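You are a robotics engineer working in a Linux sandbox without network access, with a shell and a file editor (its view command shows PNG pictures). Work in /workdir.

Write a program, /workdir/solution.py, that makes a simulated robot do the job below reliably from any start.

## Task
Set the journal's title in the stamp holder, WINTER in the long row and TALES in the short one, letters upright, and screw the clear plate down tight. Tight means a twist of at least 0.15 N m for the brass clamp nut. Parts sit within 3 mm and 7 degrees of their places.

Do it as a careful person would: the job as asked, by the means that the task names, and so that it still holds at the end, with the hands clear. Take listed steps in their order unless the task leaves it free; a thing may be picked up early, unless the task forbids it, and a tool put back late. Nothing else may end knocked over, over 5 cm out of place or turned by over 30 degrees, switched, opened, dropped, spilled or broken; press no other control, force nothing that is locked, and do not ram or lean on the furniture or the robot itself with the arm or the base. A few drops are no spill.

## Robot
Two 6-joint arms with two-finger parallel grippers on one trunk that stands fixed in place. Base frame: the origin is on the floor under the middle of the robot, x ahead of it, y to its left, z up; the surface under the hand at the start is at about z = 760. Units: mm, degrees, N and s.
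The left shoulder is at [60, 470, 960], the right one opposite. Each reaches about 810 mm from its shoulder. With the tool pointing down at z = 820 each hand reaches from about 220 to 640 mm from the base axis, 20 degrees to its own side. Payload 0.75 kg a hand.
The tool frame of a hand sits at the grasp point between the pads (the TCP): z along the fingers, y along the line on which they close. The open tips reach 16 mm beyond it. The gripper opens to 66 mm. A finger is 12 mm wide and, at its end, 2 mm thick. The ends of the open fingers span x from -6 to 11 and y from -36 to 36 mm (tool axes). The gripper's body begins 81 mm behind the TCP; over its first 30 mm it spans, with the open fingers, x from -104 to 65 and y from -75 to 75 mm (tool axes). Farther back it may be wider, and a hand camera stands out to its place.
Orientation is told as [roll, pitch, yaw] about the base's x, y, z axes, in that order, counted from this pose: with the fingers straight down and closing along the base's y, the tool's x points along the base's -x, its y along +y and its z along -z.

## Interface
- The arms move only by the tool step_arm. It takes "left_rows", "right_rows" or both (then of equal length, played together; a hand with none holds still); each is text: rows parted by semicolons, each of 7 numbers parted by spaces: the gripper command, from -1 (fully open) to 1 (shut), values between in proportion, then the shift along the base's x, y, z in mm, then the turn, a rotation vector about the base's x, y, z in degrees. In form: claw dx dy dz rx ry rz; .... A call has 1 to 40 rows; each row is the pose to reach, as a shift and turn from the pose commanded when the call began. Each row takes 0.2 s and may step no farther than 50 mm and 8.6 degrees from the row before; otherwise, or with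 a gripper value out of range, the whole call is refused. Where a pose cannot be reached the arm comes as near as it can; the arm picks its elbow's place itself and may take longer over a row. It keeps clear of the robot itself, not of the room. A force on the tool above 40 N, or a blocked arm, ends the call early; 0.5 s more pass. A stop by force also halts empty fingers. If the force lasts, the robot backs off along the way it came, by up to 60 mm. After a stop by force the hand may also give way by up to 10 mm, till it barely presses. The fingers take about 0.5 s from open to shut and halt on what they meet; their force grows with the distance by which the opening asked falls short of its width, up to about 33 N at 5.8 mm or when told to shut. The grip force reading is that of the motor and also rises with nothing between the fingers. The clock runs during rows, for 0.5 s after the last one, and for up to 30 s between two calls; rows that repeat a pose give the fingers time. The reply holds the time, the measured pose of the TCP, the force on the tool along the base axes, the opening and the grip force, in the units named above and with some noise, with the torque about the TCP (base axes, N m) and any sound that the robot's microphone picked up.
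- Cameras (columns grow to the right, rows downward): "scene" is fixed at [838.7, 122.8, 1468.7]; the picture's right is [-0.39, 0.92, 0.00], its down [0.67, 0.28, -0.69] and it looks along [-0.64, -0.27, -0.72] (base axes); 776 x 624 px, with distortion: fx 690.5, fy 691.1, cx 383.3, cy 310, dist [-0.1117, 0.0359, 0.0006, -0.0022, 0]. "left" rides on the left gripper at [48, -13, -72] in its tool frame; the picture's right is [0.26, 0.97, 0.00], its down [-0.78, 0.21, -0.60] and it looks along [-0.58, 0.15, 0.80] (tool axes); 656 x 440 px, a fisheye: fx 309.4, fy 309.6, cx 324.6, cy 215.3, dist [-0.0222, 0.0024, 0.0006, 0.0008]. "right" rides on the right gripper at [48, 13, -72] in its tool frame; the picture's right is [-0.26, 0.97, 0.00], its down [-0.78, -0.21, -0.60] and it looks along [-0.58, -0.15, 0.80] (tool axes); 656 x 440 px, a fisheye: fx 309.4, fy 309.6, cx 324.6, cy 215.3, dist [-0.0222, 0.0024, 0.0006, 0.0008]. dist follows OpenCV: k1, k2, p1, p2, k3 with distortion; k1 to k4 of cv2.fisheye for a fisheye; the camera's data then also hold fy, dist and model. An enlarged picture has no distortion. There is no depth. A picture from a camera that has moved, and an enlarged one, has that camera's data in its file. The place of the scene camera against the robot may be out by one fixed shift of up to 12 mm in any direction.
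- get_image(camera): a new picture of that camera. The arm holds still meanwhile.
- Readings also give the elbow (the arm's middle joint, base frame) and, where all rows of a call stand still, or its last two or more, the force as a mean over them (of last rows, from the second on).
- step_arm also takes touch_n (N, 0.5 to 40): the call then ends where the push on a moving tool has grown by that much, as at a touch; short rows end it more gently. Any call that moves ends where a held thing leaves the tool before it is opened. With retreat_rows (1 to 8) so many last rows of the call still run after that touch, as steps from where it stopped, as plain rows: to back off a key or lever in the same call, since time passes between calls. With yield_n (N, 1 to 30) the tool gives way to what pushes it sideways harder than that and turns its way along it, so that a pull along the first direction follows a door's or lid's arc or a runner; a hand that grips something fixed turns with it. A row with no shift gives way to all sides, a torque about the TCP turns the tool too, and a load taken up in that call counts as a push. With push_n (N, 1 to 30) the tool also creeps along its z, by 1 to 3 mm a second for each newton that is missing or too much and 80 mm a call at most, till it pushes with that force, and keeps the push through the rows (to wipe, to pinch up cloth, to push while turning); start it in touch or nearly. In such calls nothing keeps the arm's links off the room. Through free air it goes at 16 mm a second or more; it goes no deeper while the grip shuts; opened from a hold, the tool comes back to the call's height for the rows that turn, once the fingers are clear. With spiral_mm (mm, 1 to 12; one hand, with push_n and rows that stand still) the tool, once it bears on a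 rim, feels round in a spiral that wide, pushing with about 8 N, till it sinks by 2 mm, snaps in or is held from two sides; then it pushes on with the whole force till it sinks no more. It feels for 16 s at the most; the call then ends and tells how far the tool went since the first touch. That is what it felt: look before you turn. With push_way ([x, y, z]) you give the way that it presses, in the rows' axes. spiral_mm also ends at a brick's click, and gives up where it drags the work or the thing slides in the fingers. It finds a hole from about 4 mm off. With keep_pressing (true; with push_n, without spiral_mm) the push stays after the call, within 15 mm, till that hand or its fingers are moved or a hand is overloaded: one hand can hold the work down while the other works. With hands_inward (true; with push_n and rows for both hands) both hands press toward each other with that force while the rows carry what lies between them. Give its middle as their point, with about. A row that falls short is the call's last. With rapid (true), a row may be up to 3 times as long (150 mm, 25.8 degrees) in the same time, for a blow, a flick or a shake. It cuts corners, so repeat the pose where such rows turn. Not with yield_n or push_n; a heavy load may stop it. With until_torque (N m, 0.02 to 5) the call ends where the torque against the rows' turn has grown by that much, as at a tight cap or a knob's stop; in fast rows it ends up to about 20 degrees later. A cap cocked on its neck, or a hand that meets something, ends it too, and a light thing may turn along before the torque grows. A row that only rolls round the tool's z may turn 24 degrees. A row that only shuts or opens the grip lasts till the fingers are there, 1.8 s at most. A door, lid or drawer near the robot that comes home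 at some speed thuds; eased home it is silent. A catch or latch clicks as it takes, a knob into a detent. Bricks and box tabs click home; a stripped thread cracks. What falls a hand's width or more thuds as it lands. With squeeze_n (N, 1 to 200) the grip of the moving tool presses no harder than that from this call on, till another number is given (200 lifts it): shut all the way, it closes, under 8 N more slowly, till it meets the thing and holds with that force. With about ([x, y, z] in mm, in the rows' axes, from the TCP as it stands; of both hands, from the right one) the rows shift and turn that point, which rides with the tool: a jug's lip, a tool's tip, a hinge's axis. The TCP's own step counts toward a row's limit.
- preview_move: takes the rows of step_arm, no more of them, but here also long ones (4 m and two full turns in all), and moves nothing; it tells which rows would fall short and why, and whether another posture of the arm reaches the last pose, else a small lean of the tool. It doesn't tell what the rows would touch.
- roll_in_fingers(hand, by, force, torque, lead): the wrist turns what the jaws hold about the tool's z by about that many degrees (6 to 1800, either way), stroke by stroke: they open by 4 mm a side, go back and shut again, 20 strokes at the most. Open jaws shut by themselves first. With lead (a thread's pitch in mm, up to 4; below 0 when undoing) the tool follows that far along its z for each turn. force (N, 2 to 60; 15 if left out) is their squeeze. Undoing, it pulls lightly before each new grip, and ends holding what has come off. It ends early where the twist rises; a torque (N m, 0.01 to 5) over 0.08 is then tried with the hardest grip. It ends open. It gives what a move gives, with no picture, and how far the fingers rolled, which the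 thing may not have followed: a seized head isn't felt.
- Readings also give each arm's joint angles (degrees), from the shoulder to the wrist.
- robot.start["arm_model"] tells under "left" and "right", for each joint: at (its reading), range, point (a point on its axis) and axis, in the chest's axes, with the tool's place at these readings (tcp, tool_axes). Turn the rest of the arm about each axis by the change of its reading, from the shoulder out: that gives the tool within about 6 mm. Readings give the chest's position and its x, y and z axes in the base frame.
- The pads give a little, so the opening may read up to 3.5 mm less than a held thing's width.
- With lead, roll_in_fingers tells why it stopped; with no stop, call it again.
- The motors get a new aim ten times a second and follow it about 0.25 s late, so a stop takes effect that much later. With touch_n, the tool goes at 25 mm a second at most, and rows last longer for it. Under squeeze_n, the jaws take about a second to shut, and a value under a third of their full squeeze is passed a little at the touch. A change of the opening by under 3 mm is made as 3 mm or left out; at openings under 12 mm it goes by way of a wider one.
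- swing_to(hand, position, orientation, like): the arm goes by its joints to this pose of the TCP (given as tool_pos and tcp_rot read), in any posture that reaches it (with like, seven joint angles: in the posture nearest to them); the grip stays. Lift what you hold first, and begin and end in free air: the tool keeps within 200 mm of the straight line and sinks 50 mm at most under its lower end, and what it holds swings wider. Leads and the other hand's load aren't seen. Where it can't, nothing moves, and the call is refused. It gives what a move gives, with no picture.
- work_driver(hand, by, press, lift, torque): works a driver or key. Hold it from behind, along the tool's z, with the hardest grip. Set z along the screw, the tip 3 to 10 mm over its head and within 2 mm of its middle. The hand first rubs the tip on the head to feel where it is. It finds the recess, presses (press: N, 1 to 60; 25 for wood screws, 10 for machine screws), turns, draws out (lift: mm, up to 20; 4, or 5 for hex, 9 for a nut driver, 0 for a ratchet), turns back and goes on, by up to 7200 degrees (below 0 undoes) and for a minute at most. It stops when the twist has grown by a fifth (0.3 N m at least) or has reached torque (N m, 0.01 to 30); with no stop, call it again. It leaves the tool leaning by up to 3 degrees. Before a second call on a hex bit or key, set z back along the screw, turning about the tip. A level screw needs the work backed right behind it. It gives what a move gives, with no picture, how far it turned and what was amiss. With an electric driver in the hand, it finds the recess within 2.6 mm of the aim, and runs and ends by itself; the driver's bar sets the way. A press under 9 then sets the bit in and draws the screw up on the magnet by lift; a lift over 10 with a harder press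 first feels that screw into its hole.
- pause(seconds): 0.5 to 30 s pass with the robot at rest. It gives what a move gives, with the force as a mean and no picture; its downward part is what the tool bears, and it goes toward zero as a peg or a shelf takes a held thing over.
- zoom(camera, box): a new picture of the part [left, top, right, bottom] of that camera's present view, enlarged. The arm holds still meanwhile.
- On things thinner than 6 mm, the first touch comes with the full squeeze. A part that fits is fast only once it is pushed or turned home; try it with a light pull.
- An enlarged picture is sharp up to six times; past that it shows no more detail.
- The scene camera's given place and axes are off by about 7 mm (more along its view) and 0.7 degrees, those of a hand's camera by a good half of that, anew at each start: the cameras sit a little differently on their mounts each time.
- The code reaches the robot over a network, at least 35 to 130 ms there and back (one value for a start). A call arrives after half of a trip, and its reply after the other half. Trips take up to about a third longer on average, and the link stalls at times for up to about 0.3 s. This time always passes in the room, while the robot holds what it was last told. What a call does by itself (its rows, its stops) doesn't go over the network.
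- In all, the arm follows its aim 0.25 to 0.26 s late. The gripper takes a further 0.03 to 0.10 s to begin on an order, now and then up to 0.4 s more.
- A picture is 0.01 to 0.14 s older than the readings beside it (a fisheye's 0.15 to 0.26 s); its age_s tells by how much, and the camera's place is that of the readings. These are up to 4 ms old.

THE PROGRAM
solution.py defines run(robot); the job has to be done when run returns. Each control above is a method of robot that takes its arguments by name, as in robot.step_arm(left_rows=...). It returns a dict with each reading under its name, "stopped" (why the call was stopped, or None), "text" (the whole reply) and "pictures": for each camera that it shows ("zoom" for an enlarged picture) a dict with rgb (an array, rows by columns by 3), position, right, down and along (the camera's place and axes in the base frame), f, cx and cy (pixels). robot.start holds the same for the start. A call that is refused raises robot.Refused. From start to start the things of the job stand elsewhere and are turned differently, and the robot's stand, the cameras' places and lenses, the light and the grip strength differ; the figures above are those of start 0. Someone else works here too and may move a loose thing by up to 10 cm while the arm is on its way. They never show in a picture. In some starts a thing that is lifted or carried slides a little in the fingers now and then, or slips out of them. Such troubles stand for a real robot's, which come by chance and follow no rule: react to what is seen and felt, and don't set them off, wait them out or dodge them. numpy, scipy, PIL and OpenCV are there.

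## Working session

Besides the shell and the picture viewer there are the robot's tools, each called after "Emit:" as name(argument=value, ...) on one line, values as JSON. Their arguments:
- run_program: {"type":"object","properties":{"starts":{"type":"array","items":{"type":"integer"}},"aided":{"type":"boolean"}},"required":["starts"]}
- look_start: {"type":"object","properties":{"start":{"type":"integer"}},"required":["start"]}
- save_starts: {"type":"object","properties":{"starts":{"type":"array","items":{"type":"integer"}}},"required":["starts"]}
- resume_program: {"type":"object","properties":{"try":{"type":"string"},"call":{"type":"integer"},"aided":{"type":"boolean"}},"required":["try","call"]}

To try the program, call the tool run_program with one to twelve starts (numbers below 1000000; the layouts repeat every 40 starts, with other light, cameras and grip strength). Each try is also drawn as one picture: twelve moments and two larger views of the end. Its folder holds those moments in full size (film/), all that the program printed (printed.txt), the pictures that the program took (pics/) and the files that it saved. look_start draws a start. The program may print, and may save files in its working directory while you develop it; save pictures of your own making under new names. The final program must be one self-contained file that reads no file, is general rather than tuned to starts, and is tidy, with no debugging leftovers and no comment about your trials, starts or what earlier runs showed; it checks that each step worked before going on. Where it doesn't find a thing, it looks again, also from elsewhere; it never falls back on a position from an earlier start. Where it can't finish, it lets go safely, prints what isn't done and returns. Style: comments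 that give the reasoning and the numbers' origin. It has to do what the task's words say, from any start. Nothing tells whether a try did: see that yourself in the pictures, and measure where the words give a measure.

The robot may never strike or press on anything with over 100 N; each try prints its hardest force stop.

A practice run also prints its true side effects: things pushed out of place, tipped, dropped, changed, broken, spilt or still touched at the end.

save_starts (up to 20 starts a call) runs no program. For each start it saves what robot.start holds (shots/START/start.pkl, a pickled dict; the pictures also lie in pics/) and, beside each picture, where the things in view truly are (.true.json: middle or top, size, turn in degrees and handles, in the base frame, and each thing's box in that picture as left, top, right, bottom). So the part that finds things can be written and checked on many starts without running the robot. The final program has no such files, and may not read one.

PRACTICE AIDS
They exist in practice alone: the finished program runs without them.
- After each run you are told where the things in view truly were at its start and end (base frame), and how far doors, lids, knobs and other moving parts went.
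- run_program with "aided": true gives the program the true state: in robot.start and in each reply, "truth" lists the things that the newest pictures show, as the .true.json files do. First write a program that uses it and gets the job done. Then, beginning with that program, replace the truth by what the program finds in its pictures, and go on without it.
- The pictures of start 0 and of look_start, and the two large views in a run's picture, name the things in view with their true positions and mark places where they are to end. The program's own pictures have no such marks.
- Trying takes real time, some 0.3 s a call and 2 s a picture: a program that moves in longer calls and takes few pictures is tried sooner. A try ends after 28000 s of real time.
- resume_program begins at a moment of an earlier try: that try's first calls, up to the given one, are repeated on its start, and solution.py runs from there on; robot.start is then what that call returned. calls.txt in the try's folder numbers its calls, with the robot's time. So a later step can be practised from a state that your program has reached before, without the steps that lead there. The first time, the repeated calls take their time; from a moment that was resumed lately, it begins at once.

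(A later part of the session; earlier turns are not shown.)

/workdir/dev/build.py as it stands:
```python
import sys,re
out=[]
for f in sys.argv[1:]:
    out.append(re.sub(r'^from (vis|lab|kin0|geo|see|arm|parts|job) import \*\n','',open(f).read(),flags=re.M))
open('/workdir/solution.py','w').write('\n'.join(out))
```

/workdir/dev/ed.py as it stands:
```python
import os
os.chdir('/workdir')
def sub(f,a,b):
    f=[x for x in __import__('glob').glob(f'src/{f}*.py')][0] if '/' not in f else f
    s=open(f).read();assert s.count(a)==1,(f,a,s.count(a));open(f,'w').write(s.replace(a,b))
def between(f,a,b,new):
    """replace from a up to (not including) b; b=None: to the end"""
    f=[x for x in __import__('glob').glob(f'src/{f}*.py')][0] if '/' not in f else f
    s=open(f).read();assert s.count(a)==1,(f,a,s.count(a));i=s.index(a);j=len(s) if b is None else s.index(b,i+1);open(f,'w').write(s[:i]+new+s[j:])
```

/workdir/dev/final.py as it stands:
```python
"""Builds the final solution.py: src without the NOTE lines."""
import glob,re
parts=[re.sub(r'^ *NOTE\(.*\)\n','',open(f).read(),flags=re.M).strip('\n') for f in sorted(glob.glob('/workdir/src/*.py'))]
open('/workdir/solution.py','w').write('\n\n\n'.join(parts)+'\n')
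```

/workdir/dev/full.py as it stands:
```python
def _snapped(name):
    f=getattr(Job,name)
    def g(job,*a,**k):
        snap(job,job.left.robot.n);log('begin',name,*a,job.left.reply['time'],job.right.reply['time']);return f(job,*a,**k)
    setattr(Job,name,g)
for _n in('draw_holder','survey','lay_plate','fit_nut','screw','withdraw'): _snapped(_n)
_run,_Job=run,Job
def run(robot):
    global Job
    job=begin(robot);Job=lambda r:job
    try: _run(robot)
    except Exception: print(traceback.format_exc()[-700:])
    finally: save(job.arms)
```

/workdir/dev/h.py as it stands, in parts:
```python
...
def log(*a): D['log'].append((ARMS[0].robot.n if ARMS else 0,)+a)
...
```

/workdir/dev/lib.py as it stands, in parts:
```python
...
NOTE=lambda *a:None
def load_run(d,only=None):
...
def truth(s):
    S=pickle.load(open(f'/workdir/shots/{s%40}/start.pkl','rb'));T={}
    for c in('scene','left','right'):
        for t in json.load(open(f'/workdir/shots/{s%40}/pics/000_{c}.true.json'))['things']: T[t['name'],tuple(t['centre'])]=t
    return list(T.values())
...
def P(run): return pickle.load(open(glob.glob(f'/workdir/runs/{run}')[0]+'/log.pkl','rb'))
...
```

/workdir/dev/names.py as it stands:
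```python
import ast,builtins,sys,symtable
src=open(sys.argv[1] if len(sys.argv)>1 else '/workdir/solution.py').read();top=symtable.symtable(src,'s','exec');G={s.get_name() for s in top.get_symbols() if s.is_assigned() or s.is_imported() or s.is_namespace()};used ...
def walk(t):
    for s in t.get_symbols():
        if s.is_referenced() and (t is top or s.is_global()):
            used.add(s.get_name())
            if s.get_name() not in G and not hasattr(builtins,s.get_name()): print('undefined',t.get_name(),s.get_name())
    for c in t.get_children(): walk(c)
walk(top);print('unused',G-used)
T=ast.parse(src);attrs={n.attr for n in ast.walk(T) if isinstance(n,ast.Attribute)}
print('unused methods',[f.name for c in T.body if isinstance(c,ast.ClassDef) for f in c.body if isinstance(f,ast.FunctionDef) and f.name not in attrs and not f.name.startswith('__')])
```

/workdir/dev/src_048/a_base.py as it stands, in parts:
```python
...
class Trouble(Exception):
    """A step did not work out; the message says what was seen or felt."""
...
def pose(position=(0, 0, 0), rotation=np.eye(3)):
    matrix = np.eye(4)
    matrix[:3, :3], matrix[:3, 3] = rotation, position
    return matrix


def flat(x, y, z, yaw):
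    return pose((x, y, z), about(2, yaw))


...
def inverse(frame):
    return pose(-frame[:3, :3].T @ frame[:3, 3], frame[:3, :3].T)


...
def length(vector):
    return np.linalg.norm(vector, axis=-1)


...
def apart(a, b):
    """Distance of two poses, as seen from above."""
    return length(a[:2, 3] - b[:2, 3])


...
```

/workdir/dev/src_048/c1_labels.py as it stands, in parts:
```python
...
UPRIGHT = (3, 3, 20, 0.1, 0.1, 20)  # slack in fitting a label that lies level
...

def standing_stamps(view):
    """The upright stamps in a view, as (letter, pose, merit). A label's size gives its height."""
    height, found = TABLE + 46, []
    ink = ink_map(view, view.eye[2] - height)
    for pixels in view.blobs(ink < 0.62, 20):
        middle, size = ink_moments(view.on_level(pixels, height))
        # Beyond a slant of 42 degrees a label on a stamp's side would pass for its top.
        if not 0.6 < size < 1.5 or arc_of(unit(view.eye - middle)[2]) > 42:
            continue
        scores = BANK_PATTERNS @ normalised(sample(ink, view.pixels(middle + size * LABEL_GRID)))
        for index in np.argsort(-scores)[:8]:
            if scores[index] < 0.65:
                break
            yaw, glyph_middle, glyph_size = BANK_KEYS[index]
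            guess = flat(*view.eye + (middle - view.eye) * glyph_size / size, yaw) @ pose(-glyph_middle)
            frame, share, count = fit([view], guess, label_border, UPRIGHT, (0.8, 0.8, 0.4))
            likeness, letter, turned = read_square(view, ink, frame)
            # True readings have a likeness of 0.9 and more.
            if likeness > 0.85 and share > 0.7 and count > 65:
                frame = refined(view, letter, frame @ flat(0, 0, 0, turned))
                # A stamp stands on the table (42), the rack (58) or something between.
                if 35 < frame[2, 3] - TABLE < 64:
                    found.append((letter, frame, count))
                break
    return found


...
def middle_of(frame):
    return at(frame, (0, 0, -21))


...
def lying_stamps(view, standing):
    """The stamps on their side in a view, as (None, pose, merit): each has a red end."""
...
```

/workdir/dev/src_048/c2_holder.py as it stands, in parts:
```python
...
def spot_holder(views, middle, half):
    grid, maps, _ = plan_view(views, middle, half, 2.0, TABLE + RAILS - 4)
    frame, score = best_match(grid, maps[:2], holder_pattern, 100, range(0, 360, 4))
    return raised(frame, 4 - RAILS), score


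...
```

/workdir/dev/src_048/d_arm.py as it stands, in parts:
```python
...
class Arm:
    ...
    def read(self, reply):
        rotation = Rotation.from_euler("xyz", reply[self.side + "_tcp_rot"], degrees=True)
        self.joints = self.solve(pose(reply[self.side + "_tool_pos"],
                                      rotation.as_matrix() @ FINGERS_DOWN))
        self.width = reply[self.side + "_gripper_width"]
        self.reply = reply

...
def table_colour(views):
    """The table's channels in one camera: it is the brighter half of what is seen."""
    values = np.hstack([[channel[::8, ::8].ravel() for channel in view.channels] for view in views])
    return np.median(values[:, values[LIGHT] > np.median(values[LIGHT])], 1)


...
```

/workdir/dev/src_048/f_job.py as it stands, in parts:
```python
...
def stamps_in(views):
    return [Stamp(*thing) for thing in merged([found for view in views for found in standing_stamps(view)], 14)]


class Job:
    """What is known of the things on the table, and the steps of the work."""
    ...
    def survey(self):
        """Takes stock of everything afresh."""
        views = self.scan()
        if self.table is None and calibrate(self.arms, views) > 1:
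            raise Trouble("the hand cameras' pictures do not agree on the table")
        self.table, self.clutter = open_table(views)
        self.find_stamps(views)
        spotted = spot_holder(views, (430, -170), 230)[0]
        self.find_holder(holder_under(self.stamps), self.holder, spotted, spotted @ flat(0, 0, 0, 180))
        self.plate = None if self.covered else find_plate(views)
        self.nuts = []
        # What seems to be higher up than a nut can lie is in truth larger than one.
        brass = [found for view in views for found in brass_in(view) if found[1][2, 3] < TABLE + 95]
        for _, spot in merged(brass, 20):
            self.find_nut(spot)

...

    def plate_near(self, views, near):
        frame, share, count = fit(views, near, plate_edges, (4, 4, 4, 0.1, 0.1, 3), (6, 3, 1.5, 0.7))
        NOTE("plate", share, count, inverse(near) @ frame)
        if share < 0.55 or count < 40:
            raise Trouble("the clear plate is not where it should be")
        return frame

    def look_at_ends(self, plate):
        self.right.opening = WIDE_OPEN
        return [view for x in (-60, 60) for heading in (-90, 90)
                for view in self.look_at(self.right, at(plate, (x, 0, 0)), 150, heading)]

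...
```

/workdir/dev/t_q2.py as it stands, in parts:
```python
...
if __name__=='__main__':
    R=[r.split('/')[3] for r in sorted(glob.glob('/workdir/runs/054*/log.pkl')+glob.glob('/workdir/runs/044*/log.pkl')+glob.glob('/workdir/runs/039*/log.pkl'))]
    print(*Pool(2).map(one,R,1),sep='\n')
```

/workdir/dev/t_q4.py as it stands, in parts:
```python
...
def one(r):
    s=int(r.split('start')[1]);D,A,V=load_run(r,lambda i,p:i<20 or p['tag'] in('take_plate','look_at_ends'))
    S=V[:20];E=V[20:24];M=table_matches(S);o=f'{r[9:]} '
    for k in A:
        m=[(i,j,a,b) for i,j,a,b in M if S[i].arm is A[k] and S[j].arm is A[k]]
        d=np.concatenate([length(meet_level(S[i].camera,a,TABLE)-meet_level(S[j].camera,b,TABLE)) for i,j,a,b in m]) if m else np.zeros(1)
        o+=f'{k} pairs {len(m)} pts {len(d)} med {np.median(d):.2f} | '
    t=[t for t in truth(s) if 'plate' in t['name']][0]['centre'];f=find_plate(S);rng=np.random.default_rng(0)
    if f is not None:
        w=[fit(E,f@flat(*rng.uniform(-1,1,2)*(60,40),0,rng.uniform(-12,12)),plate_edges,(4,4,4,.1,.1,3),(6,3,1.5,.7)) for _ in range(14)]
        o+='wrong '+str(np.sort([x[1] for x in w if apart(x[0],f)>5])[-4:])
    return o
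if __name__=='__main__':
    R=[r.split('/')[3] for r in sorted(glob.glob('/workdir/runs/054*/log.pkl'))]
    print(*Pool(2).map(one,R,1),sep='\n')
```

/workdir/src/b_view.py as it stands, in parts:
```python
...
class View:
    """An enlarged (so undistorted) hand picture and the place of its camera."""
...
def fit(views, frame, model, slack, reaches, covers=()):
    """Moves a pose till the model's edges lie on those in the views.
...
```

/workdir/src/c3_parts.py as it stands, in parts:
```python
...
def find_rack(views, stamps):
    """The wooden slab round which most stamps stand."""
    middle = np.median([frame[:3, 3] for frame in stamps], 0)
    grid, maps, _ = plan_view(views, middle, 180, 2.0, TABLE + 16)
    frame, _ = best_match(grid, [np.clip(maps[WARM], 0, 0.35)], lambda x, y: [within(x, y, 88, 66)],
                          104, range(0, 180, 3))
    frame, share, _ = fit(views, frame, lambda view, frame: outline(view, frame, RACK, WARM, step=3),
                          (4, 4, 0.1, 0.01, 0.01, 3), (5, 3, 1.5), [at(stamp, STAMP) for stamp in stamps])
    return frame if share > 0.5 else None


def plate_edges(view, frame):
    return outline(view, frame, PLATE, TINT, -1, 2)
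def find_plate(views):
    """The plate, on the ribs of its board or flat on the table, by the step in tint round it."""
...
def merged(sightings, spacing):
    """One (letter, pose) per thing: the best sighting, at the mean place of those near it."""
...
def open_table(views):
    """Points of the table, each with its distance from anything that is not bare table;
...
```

```bash
cd /workdir/dev; python3 - <<'E'
from ed import *
sub('c1','''            guess = flat(*view.eye + (middle - view.eye) * glyph_size / size, yaw) @ pose(-glyph_middle)
            frame, share, count = fit([view], guess, label_border, UPRIGHT, (0.8, 0.8, 0.4))
''','''            # Glare thins the strokes, so the guess is kept to the heights that a stamp can have.
            farther = np.clip(glyph_size / size, 0.93, 1.02)
            guess = flat(*view.eye + (middle - view.eye) * farther, yaw) @ pose(-glyph_middle)
            frame, share, count = fit([view], guess, label_border, UPRIGHT, (0.8, 0.8, 0.4))
''')
between('f_job','    def plate_near(self, views, near):','    def look_at_ends','''    def plate_near(self, views, near):
        # The long edges alone would fit as well to a plate that has been moved along them.
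        fits = [fit(views, near @ pose((x, 0, 0)), plate_edges, (4, 4, 4, 0.1, 0.1, 3), (6, 3, 1.5, 0.7))
                for x in (0, *range(-100, 101, 8))]
        frame, share, count = max(fits, key=lambda result: result[2])
        NOTE("plate", share, count, inverse(near) @ frame)
        if share < 0.45 or count < 40 or apart(frame, near) > 7:
            raise Trouble("the clear plate is not where it should be")
        return frame

''')
sub('c3','''    return frame if share > 0.5 else None


def caught_plate''','''    # It is measured again from close by, so a poor fit will do.
    return frame if share > 0.4 else None


def caught_plate''')
E
cat > t_q7.py <<'E'
import lib
from lib import *
from multiprocessing import Pool
src=open('/workdir/dev/src_048/c1_labels.py').read();i=src.index('def standing_stamps');j=src.index('\ndef ',i+5)
exec(src[i:j].replace('def standing_stamps','def old_stamps'),vars(lib))
def one(r):
    s=int(r.split('start')[1]);D,A,V=load_run(r,lambda i,p:i<20 or p['tag'] in('take_plate','look_at_ends','find_holder'))
    S=V[:20];E=[v for v in V if v.tag in('take_plate','look_at_ends')][:5];H=[v for v in V if v.tag=='find_holder'][-3:]
    tr=[t for t in truth(s) if t['name'].startswith('letter') and t['name'].endswith('stamp')]
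    same=0;lost=[];won=[];dev=0
    for v in S+H:
        a,b=lib.old_stamps(v),standing_stamps(v)
        for k,T,_ in a:
            m=[length((T-U)[:3,3]) for q,U,_ in b if q==k and apart(T,U)<5]
            if m: same+=1;dev=max(dev,m[0])
            else: lost.append((k,v.index,T[:3,3].round()))
        for k,U,_ in b:
            if not any(q==k and apart(T,U)<5 for q,T,_ in a):
                ok=v in H or any(t['name'][7].upper()==k and length(t['centre'][:2]-U[:2,3])<15 for t in tr)
                won.append(k if ok else f'?{k}{v.index}{U[:3,3].round()}')
    o=f'{r[:3]} {r[9:]} same {same} dev {dev:.1f} lost {lost} won {" ".join(won)}'
    f=find_plate(S);N=[];lib.NOTE=lambda *a:N.append(a)
    try:
        g=Job.plate_near(None,E[:4],f);Job.plate_near(None,E[4:],g)
    except Trouble: o+=' TROUBLE'
    o+=' | plate '+' '.join('%.2f %s'%(n[1],n[3][:2,3].round(1)) for n in N if n[0]=='plate')
    c=0
    for x in(-50,-25,-12,12,25,50):
        try: Job.plate_near(None,E[4:],f@pose((x,0,0)));c+=1
        except Trouble: pass
    return o+f' passed wrong {c}'
if __name__=='__main__':
    R=[r.split('/')[3] for r in sorted(glob.glob('/workdir/runs/054*/log.pkl')+glob.glob('/workdir/runs/044*/log.pkl'))]
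    print(*Pool(2).map(one,R,1),sep='\n')
E
time timeout 560 python3 t_q7.py
```

```text
044 440 same 72 dev 0.5 lost [] won  | plate 1.00 [ 0.1 -0.4] 1.00 [ 0.5 -0.3] passed wrong 0
044 443 same 72 dev 1.6 lost [] won  | plate 0.94 [-0.2  0.7] 1.00 [ 0.5 -0.1] passed wrong 0
044 445 same 74 dev 2.0 lost [] won  | plate 0.88 [ 0. -0.] 1.00 [ 1.  -0.1] passed wrong 0
044 448 same 83 dev 0.8 lost [] won  | plate 0.99 [0.9 0.1] 1.00 [0.6 0.2] passed wrong 0
044 451 same 80 dev 0.8 lost [('I', 1, array([374., 155., 804.]))] won I | plate 0.87 [-0.2  0.6] 1.00 [ 0.3 -0.1] passed wrong 0
044 454 same 80 dev 3.8 lost [] won W | plate 0.89 [0.7 0.3] 0.95 [0.3 0.1] passed wrong 0
044 458 same 78 dev 1.4 lost [] won  | plate 0.90 [ 0.  -0.5] 1.00 [ 0.2 -0.2] passed wrong 0
044 460 same 71 dev 1.0 lost [] won  | plate 0.92 [ 0.3 -0.8] 1.00 [ 0.9 -0.1] passed wrong 0
044 462 same 71 dev 0.0 lost [] won  | plate 1.00 [0.3 0.1] 1.00 [0.2 0.1] passed wrong 0
044 468 same 62 dev 0.3 lost [] won T | plate 0.96 [0.2 0.1] 1.00 [-0.  -0.2] passed wrong 0
044 473 same 70 dev 1.0 lost [] won  | plate 0.95 [ 0.  -0.4] 1.00 [ 0.4 -0.5] passed wrong 0
044 476 same 69 dev 0.6 lost [] won A | plate 0.95 [0.2 0.1] 1.00 [0.3 0.4] passed wrong 0
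054 250 same 70 dev 0.5 lost [] won I | plate 0.81 [0.4 0.3] 1.00 [0.5 0.3] passed wrong 0
054 542 same 70 dev 8.3 lost [] won S TROUBLE | plate 0.90 [ 0.1 -0.1] 0.62 [43.5 -0. ] passed wrong 1
054 602 same 75 dev 0.6 lost [] won  | plate 0.66 [1.3 0.1] 0.99 [0.5 0.3] passed wrong 0
054 607 same 72 dev 0.0 lost [] won  | plate 0.95 [0.3 0.8] 0.97 [-0.8 -0.4] passed wrong 0
054 616 same 76 dev 0.4 lost [] won  | plate 0.95 [0.1 0.2] 1.00 [0.4 0.2] passed wrong 0
054 629 same 76 dev 1.7 lost [] won  | plate 0.83 [ 0.2 -1.3] 1.00 [0.8 0.3] passed wrong 0
054 635 same 73 dev 1.4 lost [] won  | plate 0.95 [0.2 0.2] 1.00 [ 0.3 -0.2] passed wrong 0
054 636 same 66 dev 4.8 lost [] won I L A | plate 0.60 [0.9 0.5] 0.92 [ 1.2 -0.5] passed wrong 0
054 664 same 75 dev 0.1 lost [] won  | plate 0.90 [-0.2  0.1] 1.00 [0.7 0.2] passed wrong 0
054 673 same 68 dev 0.6 lost [] won  | plate 0.83 [-0.   0.3] 1.00 [ 0.4 -0.6] passed wrong 0
real	2m17.730s
user	4m22.947s
sys	0m4.323s
```

```bash
cd /workdir/dev; cat > t_q8.py <<'E'
from t_q7 import *
def ratio(views,near):
    fits=[fit(views, near @ pose((x, 0, 0)), plate_edges, (4, 4, 4, 0.1, 0.1, 3), (6, 3, 1.5, 0.7)) for x in (0, *range(-100, 101, 8))]
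    a=max([f for f in fits if apart(f[0],near)<=7] or [fits[0]],key=lambda f:f[2]);b=max([f for f in fits if apart(f[0],near)>7],key=lambda f:f[2])
    return b[2]/max(a[2],1),a[1]
def one(r):
    D,A,V=load_run(r,lambda i,p:i<20 or p['tag'] in('take_plate','look_at_ends'));S=V[:20];E=V[20:25]
    f=find_plate(S);g=fit(E[:4],f,plate_edges,(4,4,4,.1,.1,3),(6,3,1.5,.7))[0]
    return f'{r[9:]} four %.2f (%.2f) one %.2f (%.2f) '%(*ratio(E[:4],f),*ratio(E[4:],g))+' wrong four '+' '.join('%.2f'%ratio(E[:4],g@pose((x,0,0)))[0] for x in(-14,25))+' one '+' '.join('%.2f'%ratio(E[4:],g@pose((x,0,0)))[0] for x in(-40,-14,14,40))
if __name__=='__main__':
    for r in('054_start542','054_start636','044_start454','044_start451'):
        D,A,V=load_run(r,lambda i,p:i<20 or p['tag']=='find_holder')
        for v in V[:20]+V[-3:]:
            for k,T,n in lib.old_stamps(v):
                for q,U,m in standing_stamps(v):
                    if q==k and apart(T,U)<9 and length((T-U)[:3,3])>3: print(r,v.index,k,T[:3,3],n,U[:3,3],m)
    R=[r.split('/')[3] for r in sorted(glob.glob('/workdir/runs/054*/log.pkl')+glob.glob('/workdir/runs/044*/log.pkl')+glob.glob('/workdir/runs/039*/log.pkl'))]
    print(*Pool(2).map(one,R,1),sep='\n')
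E
time timeout 560 python3 t_q8.py
```

```text
054_start542 12 T [376.42  29.85 822.72] 92 [373.75  32.5  815.32] 80
054_start636 2 T [323.25 102.34 815.68] 92 [324.41  99.63 811.85] 91
044_start454 19 L [456.47 -22.14 810.24] 69 [458.09 -23.22 813.55] 92
044_start451 1 I [374.1  155.01 804.22] 66 [370.6  150.48 812.63] 92
320 four 0.77 (0.99) one 0.84 (1.00)  wrong four 1.33 1.39 one 2.19 1.57 1.21 1.18
322 four 0.82 (0.86) one 0.83 (1.00)  wrong four 1.20 1.23 one 2.27 1.57 1.21 1.25
328 four 0.78 (0.92) one 0.86 (1.00)  wrong four 1.24 1.34 one 2.23 1.55 1.28 1.16
333 four 0.75 (1.00) one 0.85 (1.00)  wrong four 1.33 1.39 one 2.11 1.52 1.28 1.18
336 four 0.79 (0.93) one 0.87 (1.00)  wrong four 1.25 1.31 one 2.09 1.53 1.29 1.15
338 four 0.70 (0.80) one 0.99 (0.90)  wrong four 1.49 1.50 one 1.89 1.38 1.11 1.03
341 four 0.75 (1.00) one 0.78 (0.98)  wrong four 1.30 1.38 one 1.76 1.51 1.28 1.28
346 four 0.76 (0.93) one 0.87 (1.00)  wrong four 1.27 1.39 one 2.33 1.58 1.34 1.15
350 four 0.76 (0.98) one 0.85 (1.00)  wrong four 1.31 1.36 one 1.84 1.57 1.32 1.17
353 four 0.81 (0.93) one 0.84 (1.00)  wrong four 1.24 1.29 one 1.82 1.55 1.20 1.22
355 four 0.78 (0.96) one 0.87 (1.00)  wrong four 1.33 1.34 one 2.15 1.55 1.26 1.15
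359 four 0.76 (0.99) one 0.85 (1.00)  wrong four 1.32 1.39 one 2.19 1.55 1.31 1.17
440 four 0.75 (1.00) one 0.86 (1.00)  wrong four 1.33 1.39 one 2.15 1.55 1.16 1.16
443 four 0.79 (0.94) one 0.86 (1.00)  wrong four 1.24 1.40 one 2.15 1.55 1.30 1.17
445 four 0.79 (0.88) one 0.86 (1.00)  wrong four 1.25 1.33 one 2.07 1.51 1.28 1.16
448 four 0.75 (0.99) one 0.87 (1.00)  wrong four 1.34 1.40 one 2.19 1.57 1.30 1.15
451 four 0.81 (0.87) one 0.77 (1.00)  wrong four 1.24 1.29 one 2.31 1.59 1.33 1.33
454 four 0.84 (0.89) one 0.91 (0.95)  wrong four 1.19 1.22 one 2.14 1.47 1.17 1.10
458 four 0.83 (0.90) one 0.87 (1.00)  wrong four 1.21 1.23 one 2.19 1.57 1.29 1.13
460 four 0.81 (0.92) one 0.79 (1.00)  wrong four 1.24 1.31 one 1.79 1.55 1.27 1.27
462 four 0.77 (1.00) one 0.86 (1.00)  wrong four 1.34 1.38 one 2.11 1.52 1.22 1.17
468 four 0.78 (0.96) one 0.84 (1.00)  wrong four 1.28 1.34 one 2.11 1.54 1.29 1.21
473 four 0.79 (0.95) one 0.83 (1.00)  wrong four 1.25 1.33 one 2.03 1.50 1.18 1.21
476 four 0.78 (0.95) one 0.83 (1.00)  wrong four 1.28 1.38 one 2.11 1.53 1.24 1.22
250 four 0.76 (0.81) one 0.87 (1.00)  wrong four 1.31 1.43 one 1.83 1.55 1.21 1.24
542 four 0.81 (0.90) one 1.03 (0.83)  wrong four 1.22 1.28 one 1.87 1.34 1.10 0.96
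602 four 0.76 (0.66) one 0.84 (0.99)  wrong four 1.41 1.52 one 1.80 1.54 1.23 1.23
607 four 0.78 (0.95) one 0.83 (0.97)  wrong four 1.25 1.34 one 1.25 1.26 1.49 2.04
616 four 0.79 (0.95) one 0.88 (1.00)  wrong four 1.27 1.32 one 2.11 1.54 1.29 1.15
629 four 0.80 (0.83) one 0.91 (1.00)  wrong four 1.26 1.33 one 1.81 1.57 1.10 1.17
635 four 0.80 (0.95) one 0.85 (1.00)  wrong four 1.25 1.28 one 2.27 1.57 1.33 1.17
636 four 0.81 (0.60) one 0.89 (0.92)  wrong four 1.31 1.30 one 1.64 1.42 1.12 1.16
664 four 0.83 (0.90) one 0.86 (1.00)  wrong four 1.21 1.26 one 1.82 1.55 1.30 1.17
673 four 0.83 (0.83) one 0.83 (1.00)  wrong four 1.19 1.29 one 2.11 1.54 1.18 1.21
real	2m45.033s
user	5m13.938s
sys	0m6.353s
```

```bash
cd /workdir/dev; python3 - <<'E'
from ed import *
between('f_job','    def plate_near(self, views, near):','    def look_at_ends','''    def plate_near(self, views, near):
        (frame, share, count), *shifted = (
            fit(views, near @ pose((x, 0, 0)), plate_edges, (4, 4, 4, 0.1, 0.1, 3), (6, 3, 1.5, 0.7))
            for x in (0, *range(-100, 101, 8)))
        # The long edges still fit a plate that was moved along them, but its end adds a fifth.
        moved = any(apart(other, frame) > 7 and more > 1.15 * count for other, _, more in shifted)
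        NOTE("plate", share, count, inverse(near) @ frame, moved)
        if share < 0.45 or count < 40 or moved:
            raise Trouble("the clear plate is not where it should be")
        return frame

''')
E
cat > t_q9.py <<'E'
import lib
from lib import *
from multiprocessing import Pool
new=View.channels
@functools.lru_cache(maxsize=4)
def old(view):
    r, g, b = cv2.split(cv2.GaussianBlur(view.rgb.astype(np.float32), (0, 0), 0.8) + 12)
    warm, red = np.log(r / b), np.log(r / g)
    return (r + g + b) / 3, warm, red, warm - 2.2 * red, 4 * cv2.GaussianBlur(red, (0, 0), 2)
def one(r):
    s=int(r.split('start')[1]);D,A,V=load_run(r,lambda i,p:i<20);o=[]
    fr=[x.frame for x in stamps_in(V)]
    for ch in(property(old),new):
        View.channels=ch
        for k in A: A[k].cast=table_colour([v for v in V if v.arm is A[k]])
        L=merged([f for v in V for f in lying_stamps(v,fr)],10);(pts,room),cl=open_table(V)
        o.append(f'lying {[middle_of(f)[:2].round().tolist() for _,f in L]} room {(room>20).sum()} clutter {len(cl)} holder {spot_holder(V,(430,-170),230)[0][:2,3].round()}')
    return f'{r[9:]} '+' | '.join(o)
if __name__=='__main__':
    R=[r.split('/')[3] for r in sorted(glob.glob('/workdir/runs/054*/log.pkl'))]+['044_start462','044_start473','044_start468','044_start443']
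    print(*Pool(2).map(one,R,1),sep='\n')
E
time timeout 500 python3 t_q9.py; python3 build.py ../src/*.py h.py full.py
```

```text
250 lying [[455.0, 57.0]] room 752 clutter 225 holder [ 440. -144.] | lying [[455.0, 57.0]] room 752 clutter 195 holder [ 440. -144.]
542 lying [] room 654 clutter 237 holder [ 486. -190.] | lying [] room 670 clutter 220 holder [ 486. -190.]
602 lying [] room 752 clutter 268 holder [ 432. -142.] | lying [] room 752 clutter 244 holder [ 432. -142.]
607 lying [[468.0, 115.0]] room 764 clutter 201 holder [ 440. -144.] | lying [[468.0, 115.0]] room 764 clutter 182 holder [ 440. -144.]
616 lying [] room 854 clutter 158 holder [ 440. -236.] | lying [] room 854 clutter 158 holder [ 440. -236.]
629 lying [] room 864 clutter 150 holder [ 444. -244.] | lying [] room 864 clutter 147 holder [ 444. -244.]
635 lying [[446.0, 58.0]] room 771 clutter 220 holder [ 440. -182.] | lying [[446.0, 58.0]] room 771 clutter 209 holder [ 440. -182.]
636 lying [] room 703 clutter 244 holder [440. -96.] | lying [] room 703 clutter 163 holder [440. -96.]
664 lying [[297.0, -40.0]] room 745 clutter 252 holder [ 432. -138.] | lying [[297.0, -40.0]] room 745 clutter 215 holder [ 432. -138.]
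673 lying [] room 747 clutter 249 holder [436. -90.] | lying [] room 751 clutter 207 holder [436. -90.]
462 lying [] room 675 clutter 221 holder [ 488. -192.] | lying [] room 675 clutter 221 holder [ 488. -192.]
473 lying [] room 743 clutter 250 holder [438. -92.] | lying [] room 745 clutter 197 holder [438. -92.]
468 lying [] room 571 clutter 281 holder [ 544. -138.] | lying [] room 571 clutter 271 holder [ 544. -138.]
443 lying [[264.0, -39.0], [470.0, 54.0]] room 808 clutter 133 holder [ 440. -244.] | lying [[264.0, -39.0], [470.0, 54.0]] room 808 clutter 131 holder [ 440. -244.]
real	1m0.174s
user	1m48.199s
sys	0m2.857s
```

Emit:
run_program(starts=[636,462])

```text
start 636: the program ran to its end; ended at 2911 s after 1512 calls; force stops 0; side effects: none; picture: runs/055_start636/film.png
truly, at the start (base frame, mm): letter a stamp middle [446.0, 151.0, 781.0], turned -98.0 degrees; letter e stamp middle [416.0, 135.0, 787.0], turned -90.0 degrees; letter e stamp middle [470.0, 203.0, 781.0], turned -67.0 degrees; letter i stamp middle [370.0, 203.0, 787.0], turned -90.0 degrees; letter l stamp middle [370.0, 169.0, 787.0], turned -90.0 degrees; letter n stamp middle [488.0, 101.0, 781.0], turned 82.0 degrees; letter r stamp middle [324.0, 203.0, 787.0], turned -90.0 degrees; letter s stamp middle [324.0, 169.0, 787.0], turned -90.0 degrees; letter t stamp middle [324.0, 135.0, 787.0], turned -90.0 degrees; letter t stamp middle [324.0, 101.0, 787.0], turned -90.0 degrees; letter w stamp middle [324.0, 67.0, 787.0], turned -90.0 degrees; clear clamp plate middle [388.0, -325.0, 779.0], turned -90.0 degrees; brass clamp nut middle [322.0, -290.0, 775.0], turned -90.0 degrees; brass clamp nut middle [457.0, -285.0, 767.0], turned -2.0 degrees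; letter d stamp middle [416.0, 169.0, 787.0], turned -90.0 degrees; stamp holder middle [440.0, -90.0, 793.0], turned -90.0 degrees
truly, at the end (base frame, mm): letter a stamp middle [411.0, -77.0, 789.0], turned -85.0 degrees; letter e stamp middle [414.0, -111.0, 789.0], turned -85.0 degrees; letter e stamp middle [450.0, -117.0, 789.0], turned -85.0 degrees; letter i stamp middle [446.0, -66.0, 789.0], turned -85.0 degrees; letter l stamp middle [412.0, -94.0, 789.0], turned -85.0 degrees; letter n stamp middle [447.0, -83.0, 789.0], turned -85.0 degrees; letter r stamp middle [452.0, -134.0, 789.0], turned -85.0 degrees; letter s stamp middle [415.0, -129.0, 789.0], turned -85.0 degrees; letter t stamp middle [449.0, -100.0, 789.0], turned -85.0 degrees; letter t stamp middle [409.0, -60.0, 789.0], turned -85.0 degrees; letter w stamp middle [444.0, -49.0, 789.0], turned -85.0 degrees; clear clamp plate middle [430.0, -93.0, 813.0], turned 95.0 degrees; brass clamp nut middle [437.0, -168.0, 823.0], turned -103.0 degrees; brass clamp nut middle [424.0, -17.0, 822.0], turned -169.0 degrees; small parts board middle [360.0, -325.0, 768.0], turned -90.0 degrees; letter d stamp middle [416.0, 169.0, 787.0], turned -90.0 degrees
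truly, parts that move: journal cover turns from 0 (shut) to 192 (open) degrees: -0 at the start, -0 to -0 on the way, -0 at the end; front leaf of the bethlehem card turns from 0 (shut) to 180 (open) degrees: -0 at the start, -0 to -0 on the way, -0 at the end; front leaf of the blue best-wishes card turns from 0 (shut) to 180 (open) degrees: -0 at the start, -0 to -0 on the way, -0 at the end; front leaf of the birthday card turns from 0 (shut) to 180 (open) degrees: -0 at the start, -0 to -0 on the way, -0 at the end
The title is set, and clamped with 0.25 and 0.35 N m.

start 462: the program ran to its end; ended at 2195 s after 1186 calls; force stops 0; side effects: none; picture: runs/055_start462/film.png
truly, at the start (base frame, mm): letter a stamp middle [466.0, 103.0, 787.0], turned -90.0 degrees; letter e stamp middle [466.0, 35.0, 787.0], turned -90.0 degrees; letter e stamp middle [498.0, 15.0, 781.0], turned -144.0 degrees; letter i stamp middle [420.0, 103.0, 787.0], turned -90.0 degrees; letter l stamp middle [420.0, 69.0, 787.0], turned -90.0 degrees; letter n stamp middle [542.0, 21.0, 781.0], turned -41.0 degrees; letter r stamp middle [374.0, 103.0, 787.0], turned -90.0 degrees; letter s stamp middle [374.0, 69.0, 787.0], turned -90.0 degrees; letter t stamp middle [374.0, 35.0, 787.0], turned -90.0 degrees; letter t stamp middle [374.0, 1.0, 787.0], turned -90.0 degrees; letter w stamp middle [374.0, -33.0, 787.0], turned -90.0 degrees; clear clamp plate middle [420.0, -435.0, 779.0], turned -96.0 degrees; brass clamp nut middle [358.0, -393.0, 775.0], turned -96.0 degrees; brass clamp nut middle [517.0, -458.0, 767.0], turned 141.0 degrees; letter o stamp middle [420.0, 1.0, 787.0], turned -90.0 degrees; letter p stamp middle [420.0, -33.0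, 787.0], turned -90.0 degrees
truly, at the end (base frame, mm): letter a stamp middle [475.0, -171.0, 789.0], turned -90.0 degrees; letter e stamp middle [511.0, -214.0, 789.0], turned -90.0 degrees; letter e stamp middle [475.0, -206.0, 789.0], turned -90.0 degrees; letter i stamp middle [511.0, -163.0, 789.0], turned -90.0 degrees; letter l stamp middle [475.0, -189.0, 789.0], turned -90.0 degrees; letter n stamp middle [511.0, -180.0, 789.0], turned -90.0 degrees; letter r stamp middle [511.0, -231.0, 789.0], turned -90.0 degrees; letter s stamp middle [475.0, -223.0, 789.0], turned -90.0 degrees; letter t stamp middle [475.0, -155.0, 789.0], turned -90.0 degrees; letter t stamp middle [511.0, -197.0, 789.0], turned -90.0 degrees; letter w stamp middle [511.0, -146.0, 789.0], turned -89.0 degrees; clear clamp plate middle [492.0, -190.0, 813.0], turned 90.0 degrees; brass clamp nut middle [493.0, -265.0, 823.0], turned -144.0 degrees; brass clamp nut middle [493.0, -113.0, 823.0], turned -152.0 degrees; small parts board middle [392.0, -431.0, 768.0], turned -96.0 degrees; stamp holder middle [493.0, -189.0, 793.0], turned -90.0 degrees
truly, parts that move: journal cover turns from 0 (shut) to 192 (open) degrees: -0 at the start, -0 to -0 on the way, -0 at the end
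The title is set, and clamped with 0.27 and 0.29 N m.
```

```bash
cd /workdir/dev; python3 - <<'E'
from lib import *
for r in('055_start636','055_start462'):
    for l in P(r)['log']:
        if 'plate' in str(l[1]) or l[1]=='begin' and l[2] in('survey','lay_plate'): print(*[f'{x[:3,3].round(1)}' if isinstance(x,np.ndarray) and x.shape==(4,4) else np.round(x,2) if isinstance(x,(float,np.ndarray)) else x for x in l])
E
python3 final.py; python3 names.py; cd ..; python3 -m py_compile solution.py && echo ok; awk 'length>120' solution.py | wc -l; grep -c NOTE solution.py; cp solution.py dev/solution_056.py; cp -r src dev/src_056; diff dev/solution_050.py solution.py; grep -n "open(\|pickle\|import " solution.py
```

```text
3 begin survey 3.5 4.2
189 begin survey 90.7 489.2
960 begin lay_plate 1855.2 1924.3
975 plate 0.69 375 [ 1.3  0.1 -0.8] False
978 plate 0.86 101 [-0.   0.  -1.2] False
990 held plate 0.22 [-18.6  -1.3  -2.8]
1001 plate left 0.39
1027 plate on 0.82 [-1.1  1.2 61.8]
3 begin survey 4.5 5.3
719 begin lay_plate 1260.2 1336.4
734 plate 0.91 488 [ 0.2 -0.1 -0.5] False
737 plate 1.0 122 [ 0.2  0.1 -0.1] False
749 held plate 0.6 [0.5 0.  0.5]
764 plate left -0.05
788 plate on 0.61 [ 0.5 -1.3 62.1]
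unused {'run', 'label_picture', 'PITCH'}
unused methods []
ok
0
0
127c127,130
<     return (r + g + b) / 3, warm, red, warm - 2.2 * red, 4 * cv2.GaussianBlur(red, (0, 0), 2)
---
>     yellow = warm - 2.2 * red
>     # Overexposure cuts red off first; RED is then told from WARM, as for wood.
>     red += np.clip((r - 252) / 10, 0, 1) * np.maximum(yellow, 0) / 2.2
>     return (r + g + b) / 3, warm, red, yellow, 4 * cv2.GaussianBlur(red, (0, 0), 2)
483c486,488
<             guess = flat(*view.eye + (middle - view.eye) * glyph_size / size, yaw) @ pose(-glyph_middle)
---
>             # Glare thins the strokes, so the guess is kept to the heights that a stamp can have.
>             farther = np.clip(glyph_size / size, 0.93, 1.02)
>             guess = flat(*view.eye + (middle - view.eye) * farther, yaw) @ pose(-glyph_middle)
744c749,750
<     return frame if share > 0.5 else None
---
>     # It is measured again from close by, so a poor fit will do.
>     return frame if share > 0.4 else None
806,809c812,815
<     _, warm, red, yellow, _ = (cv2.GaussianBlur(channel, (0, 0), 0.7 * scale) - table
<                                for channel, table in zip(view.channels, view.arm.cast))
<     # From blue to green wood rises by 0.4, and brass by 0.6.
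<     deep = (warm - red > 0.47) | (cv2.GaussianBlur(view.rgb[..., 0], (0, 0), 0.7 * scale) <= 240)
---
>     warm, yellow = (cv2.GaussianBlur(view.channels[channel], (0, 0), 0.7 * scale) - view.arm.cast[channel]
>                     for channel in (WARM, YELLOW))
>     # This is the log ratio of green to blue, which is 0.4 for wood and 0.6 for brass.
>     deep = ((1.2 * warm + yellow) / 2.2 > 0.47) | (cv2.GaussianBlur(view.rgb[..., 0], (0, 0), 0.7 * scale) <= 240)
1799,1800c1805,1810
<         frame, share, count = fit(views, near, plate_edges, (4, 4, 4, 0.1, 0.1, 3), (6, 3, 1.5, 0.7))
<         if share < 0.55 or count < 40:
---
>         (frame, share, count), *shifted = (
>             fit(views, near @ pose((x, 0, 0)), plate_edges, (4, 4, 4, 0.1, 0.1, 3), (6, 3, 1.5, 0.7))
>             for x in (0, *range(-100, 101, 8)))
>         # The long edges still fit a plate that was moved along them, but its end adds a fifth.
>         moved = any(apart(other, frame) > 7 and more > 1.15 * count for other, _, more in shifted)
>         if share < 0.45 or count < 40 or moved:
8:import contextlib
9:import copy
10:import functools
11:import itertools
13:import cv2
14:import numpy as np
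15:from scipy.optimize import least_squares
16:from scipy.spatial import KDTree
17:from scipy.spatial.transform import Rotation
```

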